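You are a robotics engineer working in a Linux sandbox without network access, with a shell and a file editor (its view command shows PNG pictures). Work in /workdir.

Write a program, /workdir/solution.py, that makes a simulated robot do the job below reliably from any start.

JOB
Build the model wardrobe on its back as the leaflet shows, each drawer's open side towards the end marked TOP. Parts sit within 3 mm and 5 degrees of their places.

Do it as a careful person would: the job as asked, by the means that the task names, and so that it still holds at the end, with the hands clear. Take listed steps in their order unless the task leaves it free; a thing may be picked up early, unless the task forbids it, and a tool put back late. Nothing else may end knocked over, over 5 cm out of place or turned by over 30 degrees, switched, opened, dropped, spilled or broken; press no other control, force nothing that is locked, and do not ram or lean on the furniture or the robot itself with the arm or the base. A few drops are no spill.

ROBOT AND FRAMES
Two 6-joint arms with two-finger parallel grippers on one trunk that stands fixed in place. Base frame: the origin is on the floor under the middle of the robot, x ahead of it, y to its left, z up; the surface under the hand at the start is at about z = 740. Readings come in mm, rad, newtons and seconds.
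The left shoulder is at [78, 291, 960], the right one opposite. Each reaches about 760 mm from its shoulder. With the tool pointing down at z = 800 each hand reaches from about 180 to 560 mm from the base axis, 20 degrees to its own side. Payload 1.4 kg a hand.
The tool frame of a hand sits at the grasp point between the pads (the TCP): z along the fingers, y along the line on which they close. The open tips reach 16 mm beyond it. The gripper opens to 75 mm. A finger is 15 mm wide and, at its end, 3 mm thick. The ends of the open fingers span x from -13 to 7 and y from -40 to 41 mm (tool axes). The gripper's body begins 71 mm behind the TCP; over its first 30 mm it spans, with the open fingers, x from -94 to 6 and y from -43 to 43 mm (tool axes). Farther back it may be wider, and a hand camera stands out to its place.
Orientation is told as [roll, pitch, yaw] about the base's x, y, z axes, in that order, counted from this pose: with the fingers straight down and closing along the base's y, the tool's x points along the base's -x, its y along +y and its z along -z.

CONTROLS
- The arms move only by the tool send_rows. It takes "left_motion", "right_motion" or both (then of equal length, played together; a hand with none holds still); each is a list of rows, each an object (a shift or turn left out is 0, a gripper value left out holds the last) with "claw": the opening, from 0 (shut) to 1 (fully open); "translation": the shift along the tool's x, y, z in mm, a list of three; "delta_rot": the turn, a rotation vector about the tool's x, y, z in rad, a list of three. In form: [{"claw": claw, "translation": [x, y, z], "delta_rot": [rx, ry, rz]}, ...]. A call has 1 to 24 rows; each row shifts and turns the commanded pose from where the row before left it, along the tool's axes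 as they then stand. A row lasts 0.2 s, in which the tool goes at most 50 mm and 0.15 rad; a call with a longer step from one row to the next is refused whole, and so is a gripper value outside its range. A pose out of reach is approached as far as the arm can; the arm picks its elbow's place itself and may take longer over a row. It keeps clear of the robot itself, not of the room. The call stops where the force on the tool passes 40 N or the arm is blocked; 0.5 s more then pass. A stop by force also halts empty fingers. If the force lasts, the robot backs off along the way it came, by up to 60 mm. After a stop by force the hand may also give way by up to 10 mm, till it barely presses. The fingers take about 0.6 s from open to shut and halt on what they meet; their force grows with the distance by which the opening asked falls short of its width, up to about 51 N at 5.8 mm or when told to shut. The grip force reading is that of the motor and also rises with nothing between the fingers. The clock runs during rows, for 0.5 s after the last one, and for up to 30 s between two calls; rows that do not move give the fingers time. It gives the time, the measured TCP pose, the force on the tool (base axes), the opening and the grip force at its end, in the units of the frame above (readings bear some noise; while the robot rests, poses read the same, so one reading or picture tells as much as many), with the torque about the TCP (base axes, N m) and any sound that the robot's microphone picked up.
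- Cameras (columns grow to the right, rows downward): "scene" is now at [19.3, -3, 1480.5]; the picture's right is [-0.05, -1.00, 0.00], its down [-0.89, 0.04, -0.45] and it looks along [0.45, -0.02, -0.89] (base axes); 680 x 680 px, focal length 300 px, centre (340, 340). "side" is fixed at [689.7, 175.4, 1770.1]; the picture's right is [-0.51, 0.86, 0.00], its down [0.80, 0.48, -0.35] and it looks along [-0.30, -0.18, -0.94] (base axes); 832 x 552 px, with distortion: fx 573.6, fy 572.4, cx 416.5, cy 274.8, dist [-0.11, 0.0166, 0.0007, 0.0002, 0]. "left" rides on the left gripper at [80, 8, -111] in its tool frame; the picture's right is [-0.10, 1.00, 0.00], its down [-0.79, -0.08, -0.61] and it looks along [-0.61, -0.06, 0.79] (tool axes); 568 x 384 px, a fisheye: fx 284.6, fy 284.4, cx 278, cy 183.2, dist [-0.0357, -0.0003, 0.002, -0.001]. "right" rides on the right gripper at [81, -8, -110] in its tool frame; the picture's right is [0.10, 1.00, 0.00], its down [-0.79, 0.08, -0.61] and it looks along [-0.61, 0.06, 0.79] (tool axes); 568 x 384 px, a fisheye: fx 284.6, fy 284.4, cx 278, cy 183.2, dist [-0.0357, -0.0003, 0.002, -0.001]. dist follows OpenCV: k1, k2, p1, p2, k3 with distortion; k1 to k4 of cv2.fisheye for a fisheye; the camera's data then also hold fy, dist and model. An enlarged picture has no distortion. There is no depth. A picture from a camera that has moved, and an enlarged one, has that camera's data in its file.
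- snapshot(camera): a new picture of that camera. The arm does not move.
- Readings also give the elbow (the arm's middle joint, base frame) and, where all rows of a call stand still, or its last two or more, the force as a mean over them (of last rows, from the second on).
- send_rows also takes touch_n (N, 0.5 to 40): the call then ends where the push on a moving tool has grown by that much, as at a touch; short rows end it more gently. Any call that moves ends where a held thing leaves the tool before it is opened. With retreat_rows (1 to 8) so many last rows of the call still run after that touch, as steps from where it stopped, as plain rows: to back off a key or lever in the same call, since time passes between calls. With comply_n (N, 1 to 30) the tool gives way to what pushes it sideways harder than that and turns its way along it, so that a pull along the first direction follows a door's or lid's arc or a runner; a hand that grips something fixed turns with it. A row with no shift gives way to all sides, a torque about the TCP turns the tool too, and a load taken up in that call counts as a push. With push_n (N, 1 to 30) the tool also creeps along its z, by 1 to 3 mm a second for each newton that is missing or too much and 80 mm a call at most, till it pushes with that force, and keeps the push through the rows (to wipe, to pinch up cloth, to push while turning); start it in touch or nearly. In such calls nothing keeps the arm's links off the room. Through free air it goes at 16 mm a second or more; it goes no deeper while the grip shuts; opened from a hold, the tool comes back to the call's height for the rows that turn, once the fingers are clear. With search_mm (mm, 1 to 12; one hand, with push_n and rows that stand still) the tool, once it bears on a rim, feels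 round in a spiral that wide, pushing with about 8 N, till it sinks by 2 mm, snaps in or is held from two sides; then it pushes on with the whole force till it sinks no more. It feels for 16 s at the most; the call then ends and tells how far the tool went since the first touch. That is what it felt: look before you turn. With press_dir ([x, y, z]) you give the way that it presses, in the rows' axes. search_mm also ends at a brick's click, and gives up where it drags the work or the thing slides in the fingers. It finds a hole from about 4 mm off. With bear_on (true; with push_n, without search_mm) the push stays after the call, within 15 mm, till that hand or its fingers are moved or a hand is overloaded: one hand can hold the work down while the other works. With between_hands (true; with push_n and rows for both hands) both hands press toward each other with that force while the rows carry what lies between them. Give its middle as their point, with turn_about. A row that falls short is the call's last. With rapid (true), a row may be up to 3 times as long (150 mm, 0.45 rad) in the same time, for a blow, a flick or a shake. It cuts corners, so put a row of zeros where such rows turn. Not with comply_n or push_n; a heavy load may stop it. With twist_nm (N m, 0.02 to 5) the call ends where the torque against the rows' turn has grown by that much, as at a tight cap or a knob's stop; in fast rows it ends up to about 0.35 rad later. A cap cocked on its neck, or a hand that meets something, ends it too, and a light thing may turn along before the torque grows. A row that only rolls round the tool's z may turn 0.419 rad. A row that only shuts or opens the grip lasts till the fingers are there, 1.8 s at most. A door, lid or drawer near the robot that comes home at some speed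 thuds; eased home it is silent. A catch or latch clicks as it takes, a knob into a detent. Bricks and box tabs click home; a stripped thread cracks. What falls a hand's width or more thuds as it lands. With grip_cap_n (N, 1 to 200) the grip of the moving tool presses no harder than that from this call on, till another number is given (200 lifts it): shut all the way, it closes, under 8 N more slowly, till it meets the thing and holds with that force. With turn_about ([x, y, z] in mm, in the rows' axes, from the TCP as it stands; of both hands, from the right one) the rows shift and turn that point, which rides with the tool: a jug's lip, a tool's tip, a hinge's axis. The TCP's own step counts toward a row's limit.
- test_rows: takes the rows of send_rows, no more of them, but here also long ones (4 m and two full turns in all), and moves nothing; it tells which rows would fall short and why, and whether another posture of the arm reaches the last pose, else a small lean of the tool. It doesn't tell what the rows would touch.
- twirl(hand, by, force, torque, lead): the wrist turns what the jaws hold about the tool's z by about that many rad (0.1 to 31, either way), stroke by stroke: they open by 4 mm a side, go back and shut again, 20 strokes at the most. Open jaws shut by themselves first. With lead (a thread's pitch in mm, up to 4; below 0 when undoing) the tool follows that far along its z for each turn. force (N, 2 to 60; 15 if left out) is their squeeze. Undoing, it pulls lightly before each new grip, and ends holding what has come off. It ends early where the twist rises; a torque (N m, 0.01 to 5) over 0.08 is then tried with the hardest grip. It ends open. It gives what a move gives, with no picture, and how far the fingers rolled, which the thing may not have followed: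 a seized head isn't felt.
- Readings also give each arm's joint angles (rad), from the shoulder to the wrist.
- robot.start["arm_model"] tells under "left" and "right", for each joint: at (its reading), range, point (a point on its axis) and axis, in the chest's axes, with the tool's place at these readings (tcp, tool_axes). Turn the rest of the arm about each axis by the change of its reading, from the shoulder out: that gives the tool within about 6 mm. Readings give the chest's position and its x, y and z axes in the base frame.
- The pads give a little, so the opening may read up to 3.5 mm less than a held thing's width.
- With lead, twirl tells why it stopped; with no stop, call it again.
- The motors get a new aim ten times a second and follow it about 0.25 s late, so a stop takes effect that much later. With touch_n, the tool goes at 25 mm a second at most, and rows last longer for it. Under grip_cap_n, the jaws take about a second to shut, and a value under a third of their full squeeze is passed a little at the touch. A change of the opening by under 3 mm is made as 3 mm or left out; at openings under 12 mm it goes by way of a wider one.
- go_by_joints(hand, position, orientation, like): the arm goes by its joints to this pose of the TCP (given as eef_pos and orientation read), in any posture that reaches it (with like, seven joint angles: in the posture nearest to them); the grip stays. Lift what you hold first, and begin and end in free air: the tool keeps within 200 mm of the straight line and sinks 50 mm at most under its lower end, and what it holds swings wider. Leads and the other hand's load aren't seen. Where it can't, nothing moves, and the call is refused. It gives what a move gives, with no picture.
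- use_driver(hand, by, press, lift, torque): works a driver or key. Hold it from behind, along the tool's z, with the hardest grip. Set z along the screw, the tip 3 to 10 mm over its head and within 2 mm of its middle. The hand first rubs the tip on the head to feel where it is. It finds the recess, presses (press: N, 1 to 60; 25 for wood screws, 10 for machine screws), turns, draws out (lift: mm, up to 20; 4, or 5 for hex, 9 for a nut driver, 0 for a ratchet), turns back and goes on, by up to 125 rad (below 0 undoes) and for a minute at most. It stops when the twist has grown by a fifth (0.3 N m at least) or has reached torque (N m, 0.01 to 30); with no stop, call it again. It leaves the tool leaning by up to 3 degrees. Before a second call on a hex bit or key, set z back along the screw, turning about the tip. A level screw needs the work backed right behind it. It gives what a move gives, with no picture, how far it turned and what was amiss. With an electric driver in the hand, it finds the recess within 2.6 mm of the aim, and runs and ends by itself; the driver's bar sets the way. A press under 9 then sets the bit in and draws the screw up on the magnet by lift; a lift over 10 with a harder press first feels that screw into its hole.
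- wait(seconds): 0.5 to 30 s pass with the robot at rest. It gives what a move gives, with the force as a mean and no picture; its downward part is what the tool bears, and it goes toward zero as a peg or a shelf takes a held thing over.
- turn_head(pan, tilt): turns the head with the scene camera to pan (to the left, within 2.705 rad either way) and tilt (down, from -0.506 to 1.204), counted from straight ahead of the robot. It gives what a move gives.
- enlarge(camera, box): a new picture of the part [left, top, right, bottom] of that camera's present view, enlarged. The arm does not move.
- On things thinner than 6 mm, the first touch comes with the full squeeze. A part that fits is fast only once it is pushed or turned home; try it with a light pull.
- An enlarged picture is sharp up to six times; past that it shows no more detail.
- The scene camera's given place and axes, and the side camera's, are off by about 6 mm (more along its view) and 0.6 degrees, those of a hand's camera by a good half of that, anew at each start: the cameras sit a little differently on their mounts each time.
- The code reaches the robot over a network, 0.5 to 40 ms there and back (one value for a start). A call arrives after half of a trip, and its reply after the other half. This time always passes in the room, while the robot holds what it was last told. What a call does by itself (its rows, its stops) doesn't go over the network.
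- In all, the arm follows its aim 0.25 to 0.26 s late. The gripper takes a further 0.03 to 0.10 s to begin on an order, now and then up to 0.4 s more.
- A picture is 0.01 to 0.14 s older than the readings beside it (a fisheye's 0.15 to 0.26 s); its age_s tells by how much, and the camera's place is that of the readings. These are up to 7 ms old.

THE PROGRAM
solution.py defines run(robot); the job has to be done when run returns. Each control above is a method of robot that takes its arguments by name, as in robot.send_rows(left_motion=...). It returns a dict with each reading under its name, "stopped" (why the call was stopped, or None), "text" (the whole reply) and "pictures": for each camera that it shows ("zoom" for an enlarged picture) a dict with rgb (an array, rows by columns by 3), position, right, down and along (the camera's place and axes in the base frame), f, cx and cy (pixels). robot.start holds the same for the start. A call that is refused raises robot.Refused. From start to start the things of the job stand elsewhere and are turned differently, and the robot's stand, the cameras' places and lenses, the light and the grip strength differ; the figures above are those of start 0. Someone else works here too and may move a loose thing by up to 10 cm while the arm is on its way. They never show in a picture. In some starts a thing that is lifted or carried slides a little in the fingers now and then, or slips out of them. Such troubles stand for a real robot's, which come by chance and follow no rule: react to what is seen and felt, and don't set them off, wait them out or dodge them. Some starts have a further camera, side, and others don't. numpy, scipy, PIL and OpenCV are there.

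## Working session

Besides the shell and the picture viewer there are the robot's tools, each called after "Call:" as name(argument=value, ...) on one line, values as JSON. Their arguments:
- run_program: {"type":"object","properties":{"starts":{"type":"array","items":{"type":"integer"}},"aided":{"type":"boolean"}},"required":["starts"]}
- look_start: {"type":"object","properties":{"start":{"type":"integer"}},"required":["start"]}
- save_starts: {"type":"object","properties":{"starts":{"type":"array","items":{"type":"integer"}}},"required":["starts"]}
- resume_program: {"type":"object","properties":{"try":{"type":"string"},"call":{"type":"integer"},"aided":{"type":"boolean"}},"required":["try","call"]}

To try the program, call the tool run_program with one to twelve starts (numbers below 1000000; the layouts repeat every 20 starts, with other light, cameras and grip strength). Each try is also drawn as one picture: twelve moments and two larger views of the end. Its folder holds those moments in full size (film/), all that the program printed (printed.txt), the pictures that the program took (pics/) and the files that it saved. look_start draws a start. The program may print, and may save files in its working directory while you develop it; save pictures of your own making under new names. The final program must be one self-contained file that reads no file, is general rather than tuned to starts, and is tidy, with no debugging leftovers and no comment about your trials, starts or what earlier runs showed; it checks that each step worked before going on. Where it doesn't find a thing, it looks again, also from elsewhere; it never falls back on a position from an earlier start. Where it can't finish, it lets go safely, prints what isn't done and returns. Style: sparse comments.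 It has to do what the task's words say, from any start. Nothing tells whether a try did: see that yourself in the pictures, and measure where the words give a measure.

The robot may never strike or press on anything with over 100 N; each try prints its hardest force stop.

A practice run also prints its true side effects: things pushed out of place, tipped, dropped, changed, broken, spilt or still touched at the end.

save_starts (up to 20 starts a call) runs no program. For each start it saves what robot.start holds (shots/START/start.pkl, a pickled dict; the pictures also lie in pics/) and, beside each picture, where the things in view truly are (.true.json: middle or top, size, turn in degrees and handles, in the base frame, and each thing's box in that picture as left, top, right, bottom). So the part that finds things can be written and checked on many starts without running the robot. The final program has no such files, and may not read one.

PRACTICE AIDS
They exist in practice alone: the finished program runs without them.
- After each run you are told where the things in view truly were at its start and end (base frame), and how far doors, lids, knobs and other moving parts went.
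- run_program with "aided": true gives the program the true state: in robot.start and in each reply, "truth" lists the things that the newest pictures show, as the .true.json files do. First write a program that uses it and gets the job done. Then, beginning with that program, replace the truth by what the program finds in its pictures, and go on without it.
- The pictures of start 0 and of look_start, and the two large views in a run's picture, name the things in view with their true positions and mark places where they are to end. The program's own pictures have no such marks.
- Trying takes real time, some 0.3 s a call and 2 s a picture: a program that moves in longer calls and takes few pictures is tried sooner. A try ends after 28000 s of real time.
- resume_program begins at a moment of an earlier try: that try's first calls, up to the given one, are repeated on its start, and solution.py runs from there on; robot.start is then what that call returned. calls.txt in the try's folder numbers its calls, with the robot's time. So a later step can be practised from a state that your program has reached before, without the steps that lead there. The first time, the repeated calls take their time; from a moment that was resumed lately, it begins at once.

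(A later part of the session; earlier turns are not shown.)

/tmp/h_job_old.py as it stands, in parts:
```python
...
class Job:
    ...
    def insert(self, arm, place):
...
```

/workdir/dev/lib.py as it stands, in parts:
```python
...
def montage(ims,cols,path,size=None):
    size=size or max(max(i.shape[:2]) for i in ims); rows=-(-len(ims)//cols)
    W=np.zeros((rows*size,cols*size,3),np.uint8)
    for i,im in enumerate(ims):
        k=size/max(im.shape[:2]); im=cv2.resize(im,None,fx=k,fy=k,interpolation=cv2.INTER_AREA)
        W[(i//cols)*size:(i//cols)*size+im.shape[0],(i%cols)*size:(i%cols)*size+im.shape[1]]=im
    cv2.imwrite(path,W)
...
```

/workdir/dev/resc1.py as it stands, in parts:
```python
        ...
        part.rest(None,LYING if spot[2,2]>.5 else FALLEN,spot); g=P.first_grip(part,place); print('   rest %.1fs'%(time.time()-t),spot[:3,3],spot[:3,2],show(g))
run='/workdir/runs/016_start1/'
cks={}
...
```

```bash
cd /workdir; grep -v "improve\|discover\|facing\|obs" runs/019_start9/log.txt | cut -c1-200 | sed -n 1,70p
```

```text
   0    0   1 CHECKPOINT [0 0]
  13   39  23 mount left [ 0.91 71.  ] [ 0.49 -0.71 -1.72  0.    0.    0.  ]
  21   48  25 pull [-136.95    3.22    0.  ] -96.87
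  40   62  26 rim 6.5
  42   66  26 pulled [ 5.2 -0.2 -0.9] [-117.71   -2.46    2.14   -0.03   -0.07    0.  ] [-20.17   3.35   1.22   0.01   0.06  -0.  ]
  43   67  26 pulled [ 4.3 -2.7  1. ] [-131.7    -0.67    2.45   -0.03   -0.06   -0.  ] [-20.6    7.06   1.     0.02   0.06   0.  ]
  47   70  26 pull [-9.17  0.94  0.  ] -96.92
  50   74  26 built
  51   75  26 CHECKPOINT [0 0]
  51   75  26 PLAN hanging side left 7.44 [-49.02   0.    57.33] [ 0.34  0.   -0.94] [0. 1. 0.]
  55   80  27 pick hanging side 34.6 [  0.99 234.  ] [ -3.16   0.02 -66.91   0.67   0.05   0.29]
  58   82  28 pick hanging side 0 [  0.99 201.  ] [ -1.76   0.72 -35.01   0.15  -0.04  -0.08]
  61   85  28 pick hanging side 0 [  0.97 170.  ] [ 0.17  0.3   0.52  0.08 -0.18 -0.02]
  63   86  28 gripped 8.5
  67   91  29 lifted [  0.96 190.  ] [-0.37  0.06 -0.4   0.08 -0.2   0.14]
  71   97  30 hover [11.49 -0.51 17.38 10.86  2.03 34.86]
  80  105  30 line up [ 2.5  3.  10. ] [ 1.21  0.64  2.69  1.13 -0.19  9.23] [0. 0. 0. 0.] [-1.7  1.3 -0.4]
  83  107  30 line up [ 2.5  3.  10. ] [ 1.22  0.58  2.74  1.13 -0.23  9.41] [0. 0. 0. 0.] [-1.3 -0.3 -1.6]
  86  110  31 work in [ 2.5 -4.5  6. ] [0. 0.] [ 2.25 -4.08  0.52  2.11 -3.04  8.91] [0. 0. 0. 0.] [-0.1  0.2 -0.4]
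  89  114  31 work in [ 2.5 -4.5  6. ] [1.8 0. ] [-0.52 -4.1   0.42 -0.57 -4.86  5.59] [0. 0. 0. 0.] [ 1.  -0.4 -0.5]
  92  118  31 work in [ 2.5 -4.5  6. ] [2.7 0. ] [-0.3  -2.69  0.72 -0.37 -3.93  6.56] [0. 0. 0. 0.] [-0.1 -0.1 -0.2]
  95  121  31 work in [ 2.5 -4.5  6. ] [3.6 0. ] [-0.48 -2.25  0.67 -0.56 -4.9   6.65] [0. 0. 0. 0.] [-2.1  0.8 -0.3]
 105  129  32 line up [ 2.5  3.  10. ] [ 0.92  0.26 -1.98  0.81 -0.9   5.32] [0. 0. 0. 0.] [-0.2  0.9 -0.9]
 114  135  32 line up [ 2.5  3.  10. ] [ 0.99  0.54  2.63  0.88 -0.91  9.85] [0. 0. 0. 0.] [ 1.1 -1.3 -0.6]
 117  137  32 work in [ 2.5 -4.5  6. ] [0. 0.] [ 2.88 -0.84 -1.57  2.71 -0.89  7.81] [0. 0. 0. 0.] [ 0.1 -0.6 -0.4]
 120  140  33 line up [-2 -3  4] [ 0.41  0.   -3.47  0.3  -0.15  3.93] [0. 0. 0. 0.] [ 0.3 -0.6 -0.3]
 123  143  33 work in [-2.5 -7.  -7. ] [0. 0.] [-0.26  0.02 -6.6  -0.28  0.2  -3.85] [0. 0. 0. 0.] [ 2.  -0.2 -1.5]
 127  146  33 settle hanging side [  1. 254.] [ 0.35 -0.1   0.06  0.2   0.03  0.03]
 131  151  34 built 1.00/224
 132  151  34 CHECKPOINT [1 0]
 132  152  34 PLAN drawer side right 6.65 [-2.55  0.   56.87] [ 0.17  0.   -0.98] [0. 1. 0.]
 134  155  34 mount right [ 0.92 71.  ] [ 3.03 -0.57 -0.95 -0.01  0.    0.  ]
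 146  167  36 pick drawer side 35.11 [  0.97 301.  ] [  5.01  -1.13 -64.13   0.26  -0.28  -0.28]
 149  170  37 pick drawer side 0 [  0.98 287.  ] [ -0.95  -1.51 -35.53  -0.17   0.09  -0.16]
 152  172  37 pick drawer side 0 [  0.98 321.  ] [-0.23  0.62 -0.87 -0.07  0.3   0.11]
 154  174  37 gripped 8.5
 158  178  37 lifted [  0.97 334.  ] [ 0.19  0.06  0.98 -0.38  0.28 -0.08]
 165  189  38 set down 4 [-0.64 -1.06  2.62 -0.07  0.21 -0.23]
 168  192  39 set down -1.5 [-0.79 -1.41  0.62 -0.22  0.24 -0.2 ]
 171  194  39 CHECKPOINT [1 0]
 171  194  39 PLAN drawer side right 0.0 [ 1.  -0.  55.9] [ 0.  0. -1.] [-0. -1.  0.]
 176  200  39 pick drawer side 36.0 [  0.95 338.  ] [  2.45  -0.21 -55.66   1.01  -0.42  -0.46]
 181  203  40 pick drawer side 0 [  0.95 312.  ] [  0.23  -0.96 -37.05   0.11   0.08  -0.14]
 186  207  40 pick drawer side 0 [  0.93 272.  ] [-0.67  0.26 -1.37 -0.08  0.24  0.22]
 188  208  40 gripped 8.5
 192  213  41 lifted [  0.96 341.  ] [ 0.69  0.03  0.97  0.27 -0.04 -0.03]
 196  224  43 hover [ 8.93 -1.22 24.61  8.52 -3.48 38.63]
 206  232  43 line up [ 2.5  3.  10. ] [1.88 0.76 2.2  1.77 1.03 9.37] [0. 0. 0. 0.] [-0.4 -0.5 -0.8]
 213  236  43 line up [ 2.5  3.  10. ] [2.49 0.6  2.52 2.38 0.74 9.87] [0. 0. 0. 0.] [-1.1  0.7 -0.9]
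 216  239  43 work in [ 2.5 -4.5  6. ] [0. 0.] [ 3.25  0.09 -5.32  3.02  0.35  5.39] [0. 0. 0. 0.] [ 0.1  1.3 -0.6]
 220  242  44 line up [-2 -3  4] [-0.43  0.54 -3.48 -0.57  0.75  4.98] [0. 0. 0. 0.] [ 0.6  1.  -1. ]
 223  245  44 line up [-2 -3  4] [-0.33  0.42 -3.95 -0.49 -0.44  5.09] [0. 0. 0. 0.] [ 0.7  0.9 -1.9]
 226  248  44 work in [-2.5 -7.  -7. ] [0. 0.] [-0.35  0.32 -5.81 -0.38 -0.16 -2.09] [0. 0. 0. 0.] [-0.6 -1.1  0.5]
 229  252  44 work in [-2.5 -7.  -7. ] [0.  1.8] [-0.4   0.21 -5.8  -0.4   0.21 -5.07] [0. 0. 0. 0.] [0.8 1.2 1. ]
 233  256  45 settle drawer side [  0.97 221.  ] [ 0.4  -0.14  0.21 -0.08 -0.01  0.06]
 237  260  45 built 1.00/224 0.98/193
 240  262  45 END rss 266
```

```bash
cd /workdir; echo '{"upto":17,"limit":3000}' > dev/cfg.json; rm -rf /tmp/src_020; cp -r src /tmp/src_020
```

```text
(no output)
```

Call:
run_program(starts=[29,3,4])

```text
start 29: the program ran to its end; ended at 1935 s after 1742 calls; force stops 3, the hardest at 40 N; side effects: mw side b is still touched; picture: runs/020_start29/film.png
truly, at the start (base frame, mm): grooved back panel middle [490.0, -23.0, 747.0], turned 174.0 degrees; hanging bay side middle [463.0, 145.0, 782.0], turned -90.0 degrees; drawer bay side middle [463.0, -225.0, 782.0], turned -90.0 degrees; model floor board middle [463.0, 185.0, 782.0], turned -90.0 degrees; model roof board middle [463.0, 225.0, 782.0], turned -90.0 degrees; model divider middle [463.0, -185.0, 782.0], turned -90.0 degrees; model clothes rail middle [465.0, 414.0, 762.0], turned -90.0 degrees; long model shelf middle [387.0, 265.0, 774.0], turned -90.0 degrees; long model shelf middle [539.0, 265.0, 774.0], turned -90.0 degrees; short model shelf middle [390.0, -265.0, 774.0], turned -90.0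 degrees; short model shelf middle [536.0, -265.0, 774.0], turned -90.0 degrees; short model shelf middle [390.0, -305.0, 774.0], turned -90.0 degrees; short model shelf middle [536.0, -305.0, 774.0], turned -90.0 degrees; model drawer insert middle [272.0, -358.0, 776.0], turned -99.0 degrees; model drawer insert middle [492.0, -402.0, 776.0], turned -78.0 degrees; model drawer insert middle [628.0, -310.0, 776.0], turned -109.0 degrees
truly, at the end (base frame, mm): grooved back panel middle [361.0, -23.0, 747.0], turned 173.0 degrees; hanging bay side middle [468.0, -36.0, 782.0], turned 173.0 degrees; drawer bay side middle [247.0, -18.0, 863.0], turned 173.0 degrees; model floor board middle [375.0, 91.0, 782.0], turned -97.0 degrees; model roof board middle [348.0, -136.0, 782.0], turned -97.0 degrees; model divider middle [340.0, -20.0, 782.0], turned 173.0 degrees; model clothes rail middle [399.0, -70.0, 788.0], turned -97.0 degrees; long model shelf middle [395.0, -102.0, 781.0], turned -97.0 degrees; long model shelf middle [413.0, 42.0, 781.0], turned -97.0 degrees; short model shelf middle [289.0, -80.0, 781.0], turned -97.0 degrees; short model shelf middle [300.0, 10.0, 781.0], turned -97.0 degrees; short model shelf middle [295.0, -34.0, 781.0], turned -97.0 degrees; short model shelf middle [294.0, 46.0, 758.0], turned -132.0 degrees; model drawer insert middle [272.0, -358.0, 776.0], turned -99.0 degrees; model drawer insert middle [492.0, -402.0, 776.0], turned -78.0 degrees; model drawer insert middle [628.0, -310.0, 776.0], turned -109.0 degrees
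Setback: the long shelf sticks.
Setback: the short shelf is gone from its place.
Setback: the drawer side doesn't go in.
Setback: the right arm stopped in row 8 (right hand): the force on the tool passed its limit at 40 N (the readings are from after the stop); the commanded pose is now the measured one.
Setback: the right arm stopped in row 2 (right hand): the force on the tool passed its limit at 40 N (the readings are from after the stop); the commanded pose is now the measured one.
Setback: the right arm stopped in row 15 (right hand): the force on the tool passed its limit at 40 N (the readings are from after the stop); the commanded pose is now the measured one.
The left hand is not clear: the right arm fell short.
The right hand is not clear: there is no room to set the drawer side down.
Not done: drawer side, short shelf, drawer, drawer, drawer, door, door.

start 3: the program ran to its end; ended at 1947 s after 1757 calls; force stops 0; side effects: none; picture: runs/020_start3/film.png
truly, at the start (base frame, mm): grooved back panel middle [435.0, -29.0, 747.0], turned -86.0 degrees; hanging bay side middle [463.0, 145.0, 782.0], turned -90.0 degrees; drawer bay side middle [463.0, -225.0, 782.0], turned -90.0 degrees; model floor board middle [463.0, 185.0, 782.0], turned -90.0 degrees; model roof board middle [463.0, 225.0, 782.0], turned -90.0 degrees; model divider middle [463.0, -185.0, 782.0], turned -90.0 degrees; model clothes rail middle [465.0, 414.0, 762.0], turned -90.0 degrees; long model shelf middle [387.0, 265.0, 774.0], turned -90.0 degrees; long model shelf middle [539.0, 265.0, 774.0], turned -90.0 degrees; short model shelf middle [390.0, -265.0, 774.0], turned -90.0 degrees; short model shelf middle [536.0, -265.0, 774.0],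 turned -90.0 degrees; short model shelf middle [390.0, -305.0, 774.0], turned -90.0 degrees; short model shelf middle [536.0, -305.0, 774.0], turned -90.0 degrees; model drawer insert middle [279.0, -270.0, 776.0], turned 143.0 degrees; model drawer insert middle [352.0, -470.0, 776.0], turned -80.0 degrees; model drawer insert middle [501.0, -401.0, 776.0], turned 93.0 degrees
truly, at the end (base frame, mm): grooved back panel middle [361.0, -26.0, 747.0], turned -86.0 degrees; hanging bay side middle [354.0, 82.0, 782.0], turned -86.0 degrees; drawer bay side middle [367.0, -133.0, 782.0], turned -86.0 degrees; model floor board middle [246.0, -33.0, 782.0], turned 4.0 degrees; model roof board middle [475.0, -19.0, 782.0], turned 4.0 degrees; model divider middle [362.0, -48.0, 782.0], turned -87.0 degrees; model clothes rail middle [401.0, 19.0, 788.0], turned -176.0 degrees; long model shelf middle [433.0, 21.0, 781.0], turned -176.0 degrees; long model shelf middle [288.0, 13.0, 781.0], turned -176.0 degrees; short model shelf middle [430.0, -87.0, 781.0], turned 3.0 degrees; short model shelf middle [340.0, -92.0, 781.0], turned 3.0 degrees; short model shelf middle [384.0, -89.0, 781.0], turned 3.0 degrees; short model shelf middle [296.0, -95.0, 781.0], turned 3.0 degrees; model drawer insert middle [361.0, -91.0, 791.0], turned -87.0 degrees; model drawer insert middle [274.0, -96.0, 791.0], turned -87.0 degrees; model drawer insert middle [318.0, -93.0, 791.0], turned -87.0 degrees
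Setback: the divider doesn't go in.
Setback: the divider doesn't go in.
Setback: no hand can take the short shelf where it is.
Setback: no hand can take the short shelf where it is.
Setback: no hand can take the short shelf where it is.
Setback: no hand can take the short shelf where it is.
Not done: short shelf, door, door.

start 4: the program ran to its end; ended at 2129 s after 1932 calls; force stops 0; side effects: none; picture: runs/020_start4/film.png
truly, at the start (base frame, mm): grooved back panel middle [422.0, -31.0, 747.0], turned -88.0 degrees; hanging bay side middle [463.0, 145.0, 782.0], turned -90.0 degrees; drawer bay side middle [463.0, -225.0, 782.0], turned -90.0 degrees; model floor board middle [463.0, 185.0, 782.0], turned -90.0 degrees; model roof board middle [463.0, 225.0, 782.0], turned -90.0 degrees; model divider middle [463.0, -185.0, 782.0], turned -90.0 degrees; model clothes rail middle [465.0, 414.0, 762.0], turned -90.0 degrees; long model shelf middle [387.0, 265.0, 774.0], turned -90.0 degrees; long model shelf middle [539.0, 265.0, 774.0], turned -90.0 degrees; short model shelf middle [390.0, -265.0, 774.0], turned -90.0 degrees; short model shelf middle [536.0, -265.0, 774.0], turned -90.0 degrees; short model shelf middle [390.0, -305.0, 774.0], turned -90.0 degrees; short model shelf middle [536.0, -305.0, 774.0], turned -90.0 degrees; model drawer insert middle [330.0, -355.0, 776.0], turned 169.0 degrees; model drawer insert middle [550.0, -390.0, 776.0], turned -39.0 degrees; model drawer insert middle [442.0, -536.0, 776.0], turned 41.0 degrees
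truly, at the end (base frame, mm): grooved back panel middle [357.0, -27.0, 747.0], turned -89.0 degrees; hanging bay side middle [354.0, 81.0, 782.0], turned -89.0 degrees; drawer bay side middle [359.0, -134.0, 782.0], turned -89.0 degrees; model floor board middle [243.0, -30.0, 782.0], turned 1.0 degrees; model roof board middle [471.0, -24.0, 782.0], turned 1.0 degrees; model divider middle [358.0, -49.0, 782.0], turned -89.0 degrees; model clothes rail middle [399.0, 18.0, 788.0], turned -178.0 degrees; long model shelf middle [431.0, 18.0, 781.0], turned -178.0 degrees; long model shelf middle [286.0, 14.0, 781.0], turned -178.0 degrees; short model shelf middle [423.0, -90.0, 781.0], turned 1.0 degrees; short model shelf middle [333.0, -92.0, 781.0], turned 1.0 degrees; short model shelf middle [377.0, -91.0, 781.0], turned 1.0 degrees; short model shelf middle [289.0, -93.0, 781.0], turned 1.0 degrees; model drawer insert middle [355.0, -91.0, 791.0], turned -89.0 degrees; model drawer insert middle [311.0, -92.0, 791.0], turned -89.0 degrees; model drawer insert middle [267.0, -93.0, 791.0], turned -89.0 degrees
Setback: no left rack is to be seen.
Setback: the drawer is not where it was.
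Setback: the door doesn't go in.
Setback: the door doesn't go in.
Setback: the door doesn't go in.
Setback: the left arm stopped in row 17 (left hand): the held thing left the tool; the commanded pose is now the measured one.
Not done: door, door.
```

```bash
cd /workdir; for s in 3 4 29; do echo == $s; grep "CHECKPOINT\|TROUBLE\|UNSEATED\|GONE\|STOPPED\|PASS\|identify\|ANCHOR\|END\|SOUND" runs/020_start$s/log.txt | cut -c1-170 | awk '/CHECKPOINT/{printf "%s:%s%s ", $1,$5,$6; next}{print}'; done
```

```text
== 3
0:[00] 54:[00] 96:[10] 153:[20] 183:[20] 252:[30] 280:[30] 364:[40]  531  630  89 TROUBLE the divider doesn't go in
531:[41] 540:[40]  651  774 105 TROUBLE the divider doesn't go in
651:[41] 660:[40] 753:[50] 815:[60] 874:[70] 955:[80] 1022:[90] 1084:[100] 1149:[110] 1219:[120] 1310:[130] 1396:[140] 1464:[150] 1529 2146 249 UNSEATED door [ 0.13  0.62  4.67 -0.36  0.03 -0.06]
1530:[150] 1602 2266 259 UNSEATED door [-0.39  0.79  4.44  0.34  0.3   0.01]
1603:[150] 1651 2347 268 UNSEATED door [-0.51  0.35  2.79 -1.63  1.11 -0.04]
1652:[150] 1730 2456 279 UNSEATED short shelf [ 1.47 -0.52  0.75 -1.19  2.82 -1.38]
1730 2456 279 UNSEATED door [-2.47  0.8   0.23  0.81  0.05  0.08]
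1731:[110] 1731 2460 282 TROUBLE no hand can take the short shelf where it is
1731:[111] 1737:[110] 1737 2470 286 TROUBLE no hand can take the short shelf where it is
1737:[111] 1743:[110] 1743 2481 290 TROUBLE no hand can take the short shelf where it is
1743:[111] 1749:[110] 1749 2492 295 TROUBLE no hand can take the short shelf where it is
1749:[111] 1757 2501 297 END rss 265
== 4
0:[00]   27   76  27 TROUBLE no left rack is to be seen
27:[01] 38:[00] 75:[00] 117:[10] 174:[20] 206:[20] 306:[30] 335:[30] 403:[40] 488:[50] 566:[60] 631:[70] 695:[80] 780:[90] 832:[100] 900:[110] 961:[120] 1033:[130] 1039 1365 159 TROUBLE the drawer is not where it was
1039:[131] 1052:[130] 1087:[130] 1141:[140] 1204:[150] 1273:[160] 1347 1885 213 UNSEATED door [-2.88  0.77  0.36 -0.74  0.03 -0.01]
1347 1885 213 UNSEATED door [ 2.49 -0.14  0.23 -0.22  0.04  0.03]
1348:[150] 1513 2184 235 TROUBLE the door doesn't go in
1513:[151] 1522:[150] 1666 2469 255 TROUBLE the door doesn't go in
1666:[151] 1675:[150] 1715 2547 263 UNSEATED door [-0.68  0.58  2.29 -1.14  0.98 -0.05]
1716:[150] 1780:[160] 1904 2875 291 TROUBLE the door doesn't go in
1904:[161] 1909 2887 292 STOPPED stopped in row 17 (left hand): the held thing left the tool; the commanded pose is now the measured one
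1909 2887 292 SOUND ['heard: thud']
1909 2887 292 TROUBLE the left arm stopped in row 17 (left hand): the held thing left the tool; the commanded pose is now the measured one
1909:[161] 1927 2919 305 identify door 0.99/172 1.00/96 [353.49 427.76 759.03  -1.67 172.26  -0.59]
1929 2924 306 UNSEATED door [-2.29  0.94  0.23 -1.03  0.02  0.07]
1932 2928 306 END rss 273
== 29
0:[00]   39   85  30 ANCHOR False [ 2.6  -0.4  -0.1  -0.   -0.01  0.  ] ["left hand out of reach, approached as far as the arm can: row 3 (row 3: the arm would meet the robot's 
47:[00] 169:[10] 208:[10] 261:[20] 333:[30] 390:[40] 418:[40] 479:[50] 544:[60]  606  718  93 TROUBLE the long shelf sticks
606:[61] 615:[60] 630:[60] 712:[70] 797:[80] 826:[80] 855:[80] 883:[80] 938:[90] 1009:[100] 1093:[110] 1242 1638 185 GONE short shelf
1305 1745 205 UNSEATED drawer side [0.49 0.32 0.38 5.69 0.04 0.08]
1305 1745 205 TROUBLE the short shelf is gone from its place
1305:[11] 1317 1758 208 UNSEATED short shelf [ 0.44  0.48  7.67  0.04 -1.94  1.33]
1318:[10] 1535 2115 233 TROUBLE the drawer side doesn't go in
1535:[11] 1544:[10] 1558:[10] 1619 2276 241 STOPPED stopped in row 8 (right hand): the force on the tool passed its limit at 40 N (the readings are from after the stop); the commanded pose is now the 
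1619 2276 241 TROUBLE the right arm stopped in row 8 (right hand): the force on the tool passed its limit at 40 N (the readings are from after the stop); the commanded po
1619:[11] 1628:[10] 1671 2376 246 STOPPED stopped in row 2 (right hand): the force on the tool passed its limit at 40 N (the readings are from after the stop); the commanded pose is now the 
1671 2376 246 TROUBLE the right arm stopped in row 2 (right hand): the force on the tool passed its limit at 40 N (the readings are from after the stop); the commanded po
1671:[11] 1680:[10] 1735 2523 253 STOPPED stopped in row 15 (right hand): the force on the tool passed its limit at 40 N (the readings are from after the stop); the commanded pose is now the
1735 2523 253 TROUBLE the right arm stopped in row 15 (right hand): the force on the tool passed its limit at 40 N (the readings are from after the stop); the commanded p
1738 2528 255 ANCHOR False [ 0.3   1.3  -1.4   0.01 -0.    0.  ] ['right hand out of reach, approached as far as the arm can: row 4 (row 4: joint 4 at its end (1 is at th
1742 2531 255 ANCHOR False [ 0.5  0.9 -1.5  0.  -0.  -0. ] ['right hand out of reach, approached as far as the arm can: row 5 (row 5: joint 4 at its end (1 is at the shou
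1742 2532 256 END rss 266
```

```bash
cd /workdir; awk '$1>=1204 && $1<=1400' runs/020_start4/log.txt | grep -v "improve\|obs" | cut -c1-150 | head -64
```

```text
1204 1634 190 CHECKPOINT [15  0]
1204 1635 191 PLAN door left 0.93 [  1.  -14.9  22.3] [ 0.  0. -1.] [-0. -1.  0.]
1209 1641 192 pick door 19.5 [  0.78 139.  ] [ -3.98   1.12 -47.46   1.05   0.43  -0.85]
1212 1645 193 pick door 0 [  0.7 103. ] [  0.48   0.48 -19.75  -0.04  -0.27  -0.34]
1215 1648 193 pick door 0 [ 0.74 96.  ] [-0.13 -1.05 -0.82  0.02 -0.8  -0.22]
1217 1650 193 gripped 7.6
1221 1656 194 lifted [  0.93 120.  ] [-0.49 -0.24 -0.33 -0.56  0.01 -0.  ]
1225 1664 195 hover [ 8.15  1.6  25.98  8.61  4.14 41.02]
1229 1669 195 line up [ 6  4 16] [ 5.5   2.77  0.19  6.05  2.51 14.45] [-0.2   0.   -1.22 -0.  ] [ 0.8 -0.7 -1.3]
1234 1674 196 line up [ 6  4 16] [ 5.3   1.98  2.87  6.07  0.68 15.55] [-0.2   0.   -1.33  0.  ] [-0.2  0.7 -2.2]
1237 1677 196 line up [ 6  4 16] [ 7.38  3.35  2.63  7.98  3.03 15.88] [-0.2  0.  -1.2  0. ] [-0.9  0.3 -1.4]
1240 1681 197 work in [ 6.  -7.8  7. ] [0. 0.] [ 7.44  3.28 -5.82  8.07  3.38  7.92] [-0.19  0.   -1.25  0.  ] [ 0.6 -0.5  0.1]
1243 1685 197 line up [-2.  -7.8  4. ] [ 1.73  3.22 -7.56  3.    3.88  3.9 ] [ 0.25 -0.   -1.32  0.  ] [ 0.2 -0.8  0. ]
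1246 1692 198 work in [ -2.   -9.8 -10.8] [0. 0.] [ 0.1   2.04 -6.07  1.21  2.28 -2.71] [-0.34  0.   -1.47  0.  ] [-2.1  1.3  1.7]
1249 1699 198 door -1.5 [-1.02  1.73 -4.39  0.82  1.97 -2.57] [ 0.42  0.   -1.44  0.  ] [-1.5  1.9  2.4]
1252 1704 199 door -2.5 [ 2.12 -0.17 -3.86  3.23  0.43 -3.7 ] [-0.19 -0.   -1.3   0.  ] [-1.2  1.5  1.5]
1255 1710 199 door -3.5 [ 2.11 -0.49 -4.18  3.14  0.4  -3.86] [-0.22 -0.   -1.25  0.  ] [-1.   0.7  4.2]
1258 1716 200 door -4.5 [ 2.16 -0.53 -4.27  3.2   0.38 -3.93] [-0.23 -0.   -1.27  0.  ] [-0.4  1.5  2.9]
1261 1721 200 door -5.5 [ 2.21 -0.59 -4.28  3.24  0.51 -4.31] [-0.23 -0.   -1.27  0.  ] [-0.2  1.3  4.4]
1264 1726 201 door -6.5 [ 2.11 -0.58 -4.35  3.24  0.32 -3.9 ] [-0.23 -0.   -1.35  0.  ] [0.5 0.6 3.4]
1268 1732 201 settle door [ 0.82 59.  ] [ 0.28  0.48  0.24  0.45 -0.07  0.02]
1272 1738 203 built 0.84/72 0.99/145 1.00/55 1.00/20 0.95/21 0.86/19 1.00/31 0.93/139 1.00/55 1.00/67 0.99/156 1.00/114 1.00/107 0.98/43 1.00/50 1.00/
1273 1740 203 CHECKPOINT [16  0]
1273 1740 203 PLAN door left 2.35 [ -2.55 -14.9   23.27] [ 0.17  0.   -0.98] [0. 1. 0.]
1277 1744 203 pick door 18.53 [  0.82 172.  ] [ -0.65  -1.56 -52.9    0.33   0.7   -1.08]
1280 1746 203 pick door 0 [  0.82 158.  ] [ -0.27  -0.88 -18.91   0.06  -0.09  -0.48]
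1283 1748 204 pick door 0 [  0.83 147.  ] [ 1.27 -0.04 -1.02  0.06 -0.42 -0.1 ]
1285 1750 204 gripped 7.6
1289 1757 204 lifted [  0.8 215. ] [ 0.03 -0.01 -0.18  0.01  0.05  0.06]
1292 1762 205 hover [ 1.83 -1.85 17.3   3.29 -0.65 28.83]
1295 1766 206 line up [ 6  4 16] [ 3.94  2.21  3.56  5.36  2.81 16.58] [ 1.71 -0.   -0.1  -0.  ] [ 0.5 -0.7 -0.7]
1298 1769 206 work in [ 6. -4.  7.] [0. 0.] [ 5.    1.37 -5.69  6.52  2.08  6.52] [ 1.75 -0.   -0.11  0.  ] [ 1.6 -0.6 -0.5]
1304 1778 207 line up [-2. -4.  4.] [-1.09  1.99 -1.76  0.37  2.8   4.77] [ 1.71 -0.    0.15  0.  ] [-1.   2.5 -0.1]
1307 1784 207 work in [-2. -6. -7.] [0. 0.] [ 0.05  1.51 -3.43  1.28  1.85 -0.16] [ 1.68 -0.    0.43  0.  ] [ 2.  -0.8  1.1]
1310 1799 208 work in [-2. -6. -7.] [0.  1.8] [ 1.35  1.09 -0.32  2.6   1.86 -0.76] [1.7  0.   0.44 0.  ] [ 0.  -0.3  2.8]
1313 1809 208 work in [-2. -6. -7.] [0.  2.7] [ 1.36  1.33 -3.53  2.7   1.91 -1.05] [ 1.67 -0.    0.31 -0.  ] [-0.7  2.6  1. ]
1316 1815 208 work in [-2. -6. -7.] [0.  3.6] [ 1.52  1.07 -6.39  2.91  1.97 -0.55] [ 1.74 -0.    0.27 -0.  ] [-1.1  2.2  1.1]
1321 1826 209 line up [-2. -4.  4.] [-1.48  1.93 -6.21 -0.52  1.65  3.81] [ 1.64  0.    0.44 -0.  ] [ 0.1  0.1 -2.2]
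1330 1845 210 line up [-2. -4.  4.] [-2.33  1.68 -4.04 -1.2   2.96  4.54] [ 1.64  0.    0.34 -0.  ] [-0.6  1.3  0. ]
1333 1852 210 work in [-2. -6. -7.] [0. 0.] [-4.14  0.52 -5.98 -2.64  1.35 -4.37] [ 1.71  0.    0.19 -0.  ] [ 1.4 -0.1 -0.1]
1336 1860 211 door 0.5 [-4.    0.48 -5.43 -2.59  1.05 -7.23] [ 1.6   0.    0.18 -0.  ] [ 1.8 -0.7  1.2]
1339 1871 211 door 1.1 [-3.91  0.41 -5.49 -2.5   0.02 -7.75] [ 1.58 -0.    0.16 -0.  ] [-0.6  1.   1.3]
1343 1877 212 settle door [ 0.92 71.  ] [ 2.59 -0.12  0.69  0.67  0.08 -0.02]
1347 1885 213 built 0.88/89 0.98/143 1.00/55 1.00/20 1.00/22 0.91/20 0.00/0 1.00/75 0.97/77 1.00/56 1.00/67 1.00/98 1.00/80 1.00/104 0.00/0 0.33/1 1.0
1347 1885 213 UNSEATED door [-2.88  0.77  0.36 -0.74  0.03 -0.01]
1347 1885 213 UNSEATED door [ 2.49 -0.14  0.23 -0.22  0.04  0.03]
1348 1886 213 CHECKPOINT [15  0]
1348 1886 213 PLAN door right 2.2 [  1.  -14.9  22.3] [ 0.  0. -1.] [-0. -1.  0.]
1353 1895 214 pick door 19.55 [ 0.91 49.  ] [ -0.99   4.27 -46.83   1.36  -0.58  -0.23]
1356 1899 214 pick door 0 [ 0.81 52.  ] [  0.13   0.92 -19.59  -0.1   -0.01   0.09]
1360 1903 215 pick door 0 [ 0.85 52.  ] [-0.1   0.51 -0.44 -0.99  0.11 -0.13]
1362 1906 215 gripped 7.2
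1366 1914 216 lifted [ 0.8 86. ] [-0.63  0.32  2.35  0.42  1.24 -0.06]
1369 1919 217 hover [ 4.31 -3.5  19.51  5.3  -2.99 25.33]
1374 1926 217 line up [ 6  4 16] [ 6.2   3.27 -0.01  6.59  3.63 16.59] [-0.06 -0.   -1.09  0.  ] [ 0.6  0.  -0.6]
1383 1934 218 line up [ 6  4 16] [ 5.87  3.77  1.97  6.2   5.1  17.63] [-0.12 -0.   -1.01  0.  ] [ 0.7  0.  -1.3]
1386 1941 219 work in [ 6.  -7.8  7. ] [0. 0.] [ 5.21  4.22 -5.04  5.45  3.9  10.72] [-0.15 -0.   -0.96  0.  ] [-0.5  0.1  0.7]
1396 1958 219 line up [-2.  -7.8  4. ] [ 1.46  3.99 -4.95  2.04  2.78  7.24] [-0.27 -0.   -1.19  0.  ] [ 0.2 -1.4  3.5]
```

```bash
cd /workdir; ls runs/020_start4/i*.jpg | tail -14 | tr '\n' ' '; cat dev/stack.py; python3 dev/stack.py /tmp/a.png 1 2 runs/020_start4/i1271.jpg runs/020_start4/i1347.jpg
```

```text
runs/020_start4/i0960.jpg runs/020_start4/i1032.jpg runs/020_start4/i1051.jpg runs/020_start4/i1140.jpg runs/020_start4/i1203.jpg runs/020_start4/i1272.jpg runs/020_start4/i1347.jpg runs/020_start4/i1521.jpg runs/020_start4/i1674.jpg runs/020_start4/i1715.jpg runs/020_start4/i1779.jpg runs/020_start4/i19270.jpg runs/020_start4/i19271.jpg runs/020_start4/i1929.jpg import sys,cv2,numpy as np
out=sys.argv[1]; k=float(sys.argv[2]); cols=int(sys.argv[3]); ims=[]
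for f in sys.argv[4:]:
    im=cv2.resize(cv2.imread(f),None,fx=k,fy=k,interpolation=cv2.INTER_AREA); cv2.putText(im,f.split('/')[-1],(4,14),0,0.5,(0,255,255),1); ims.append(im)
while len(ims)%cols: ims.append(ims[0]*0)
cv2.imwrite(out,np.vstack([np.hstack(ims[i:i+cols]) for i in range(0,len(ims),cols)]))[ WARN:0@0.014] global loadsave.cpp:275 findDecoder imread_('runs/020_start4/i1271.jpg'): can't open/read file: check file path/integrity
Traceback (most recent call last):
  File "/workdir/dev/stack.py", line 4, in <module>
    im=cv2.resize(cv2.imread(f),None,fx=k,fy=k,interpolation=cv2.INTER_AREA); cv2.putText(im,f.split('/')[-1],(4,14),0,0.5,(0,255,255),1); ims.append(im)
cv2.error: OpenCV(4.12.0) /io/opencv/modules/imgproc/src/resize.cpp:4208: error: (-215:Assertion failed) !ssize.empty() in function 'resize'
```

```bash
cd /workdir; cat >> dev/lib.py <<'E'
def zoom(run,call):
    fs=sorted(glob.glob(run+'/pics/*_zoom.png'),key=lambda f:int(f.split('/')[-1].split('_')[0]))
    calls=[int(l.split()[0]) for l in open(run+'/calls.txt') if 'enlarge' in l]
    calls=calls[-len(fs):]
    return fs[int(np.argmin(np.abs(np.array(calls)-call)))]
E
cat > dev/z.py <<'E'
import sys; sys.path.insert(0,'/workdir/dev')
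from lib import *
run='/workdir/runs/'+sys.argv[1]; size=int(sys.argv[2]); cols=int(sys.argv[3]); ims=[]
for c in sys.argv[4:]:
    im=cv2.imread(zoom(run,int(c))); cv2.putText(im,c,(5,24),0,.8,(0,0,255),2); ims.append(im)
montage(ims,cols,'/tmp/a.png',size)
E
python3 dev/z.py 020_start4 760 2 1272 1347
```

```text
(no output)
```

View /tmp/a.png

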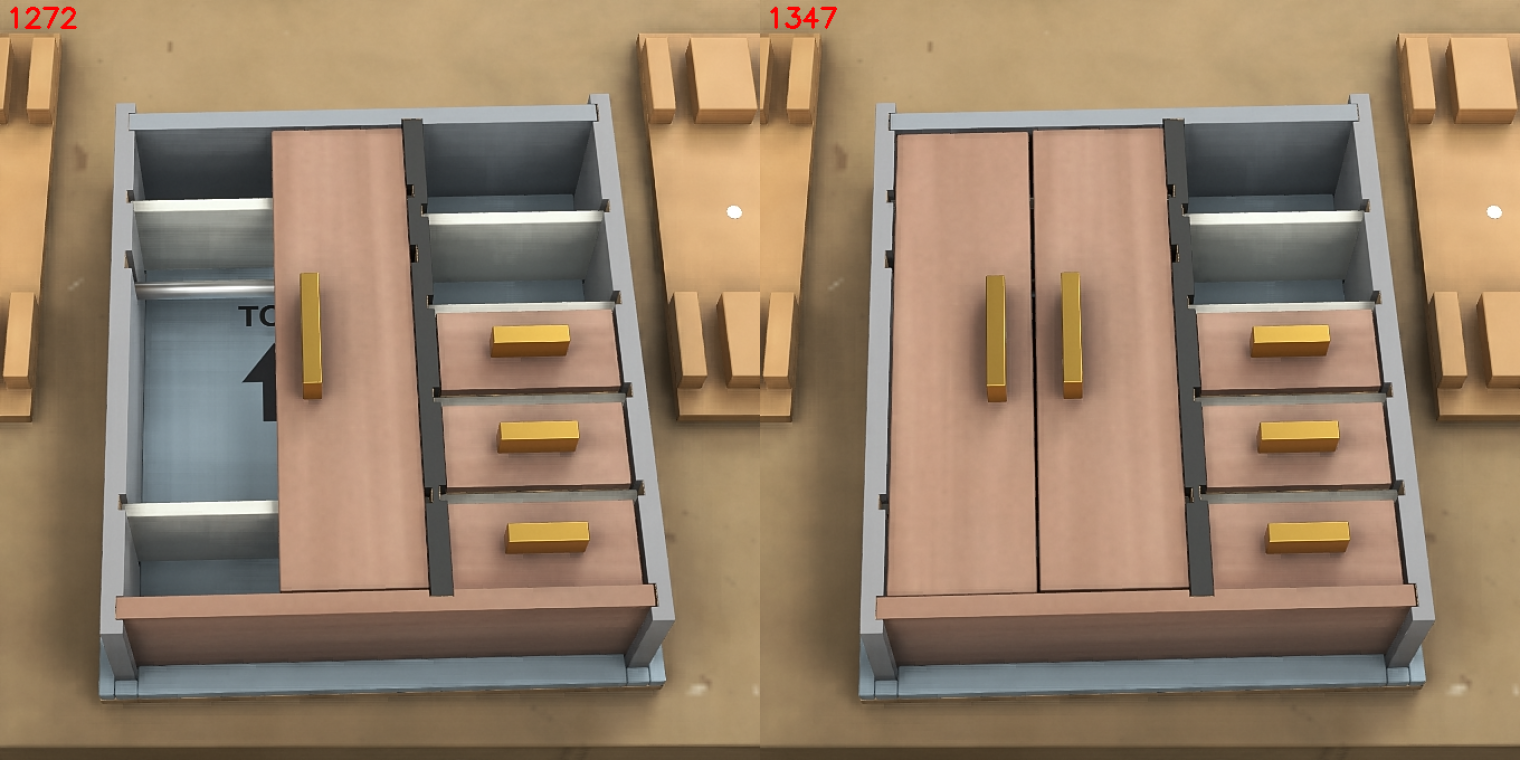

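```bash
cd /workdir; python3 dev/z.py 020_start4 760 2 1927 1920 1212 1211; python3 dev/stack.py /tmp/b.png 1 1 runs/020_start4/o1212.jpg
```

```text
(no output)
```

View /tmp/a.png

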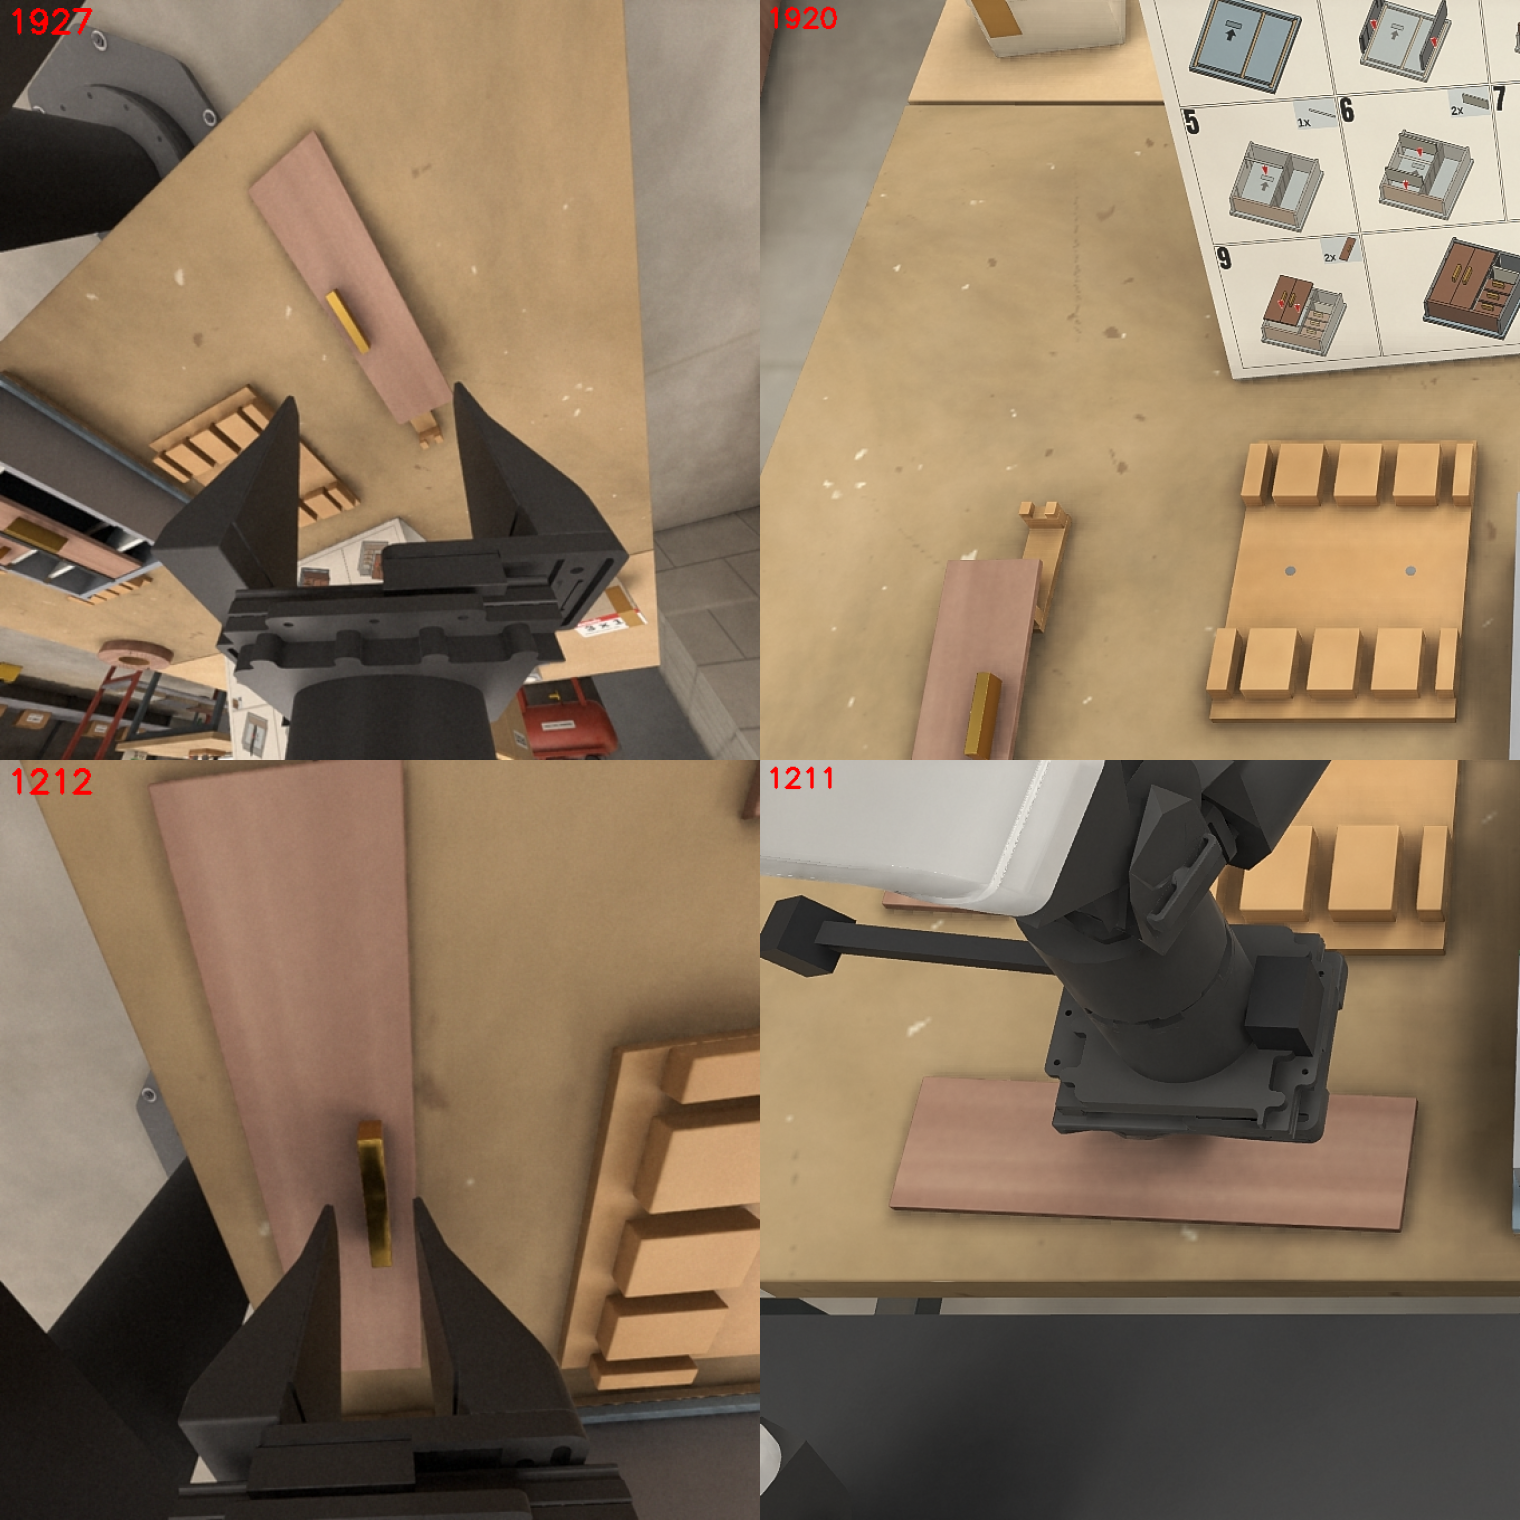

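```bash
cd /workdir; python3 dev/stack.py /tmp/a.png 1 1 runs/020_start4/o1283.jpg runs/020_start4/o1268.jpg
```

```text
(no output)
```

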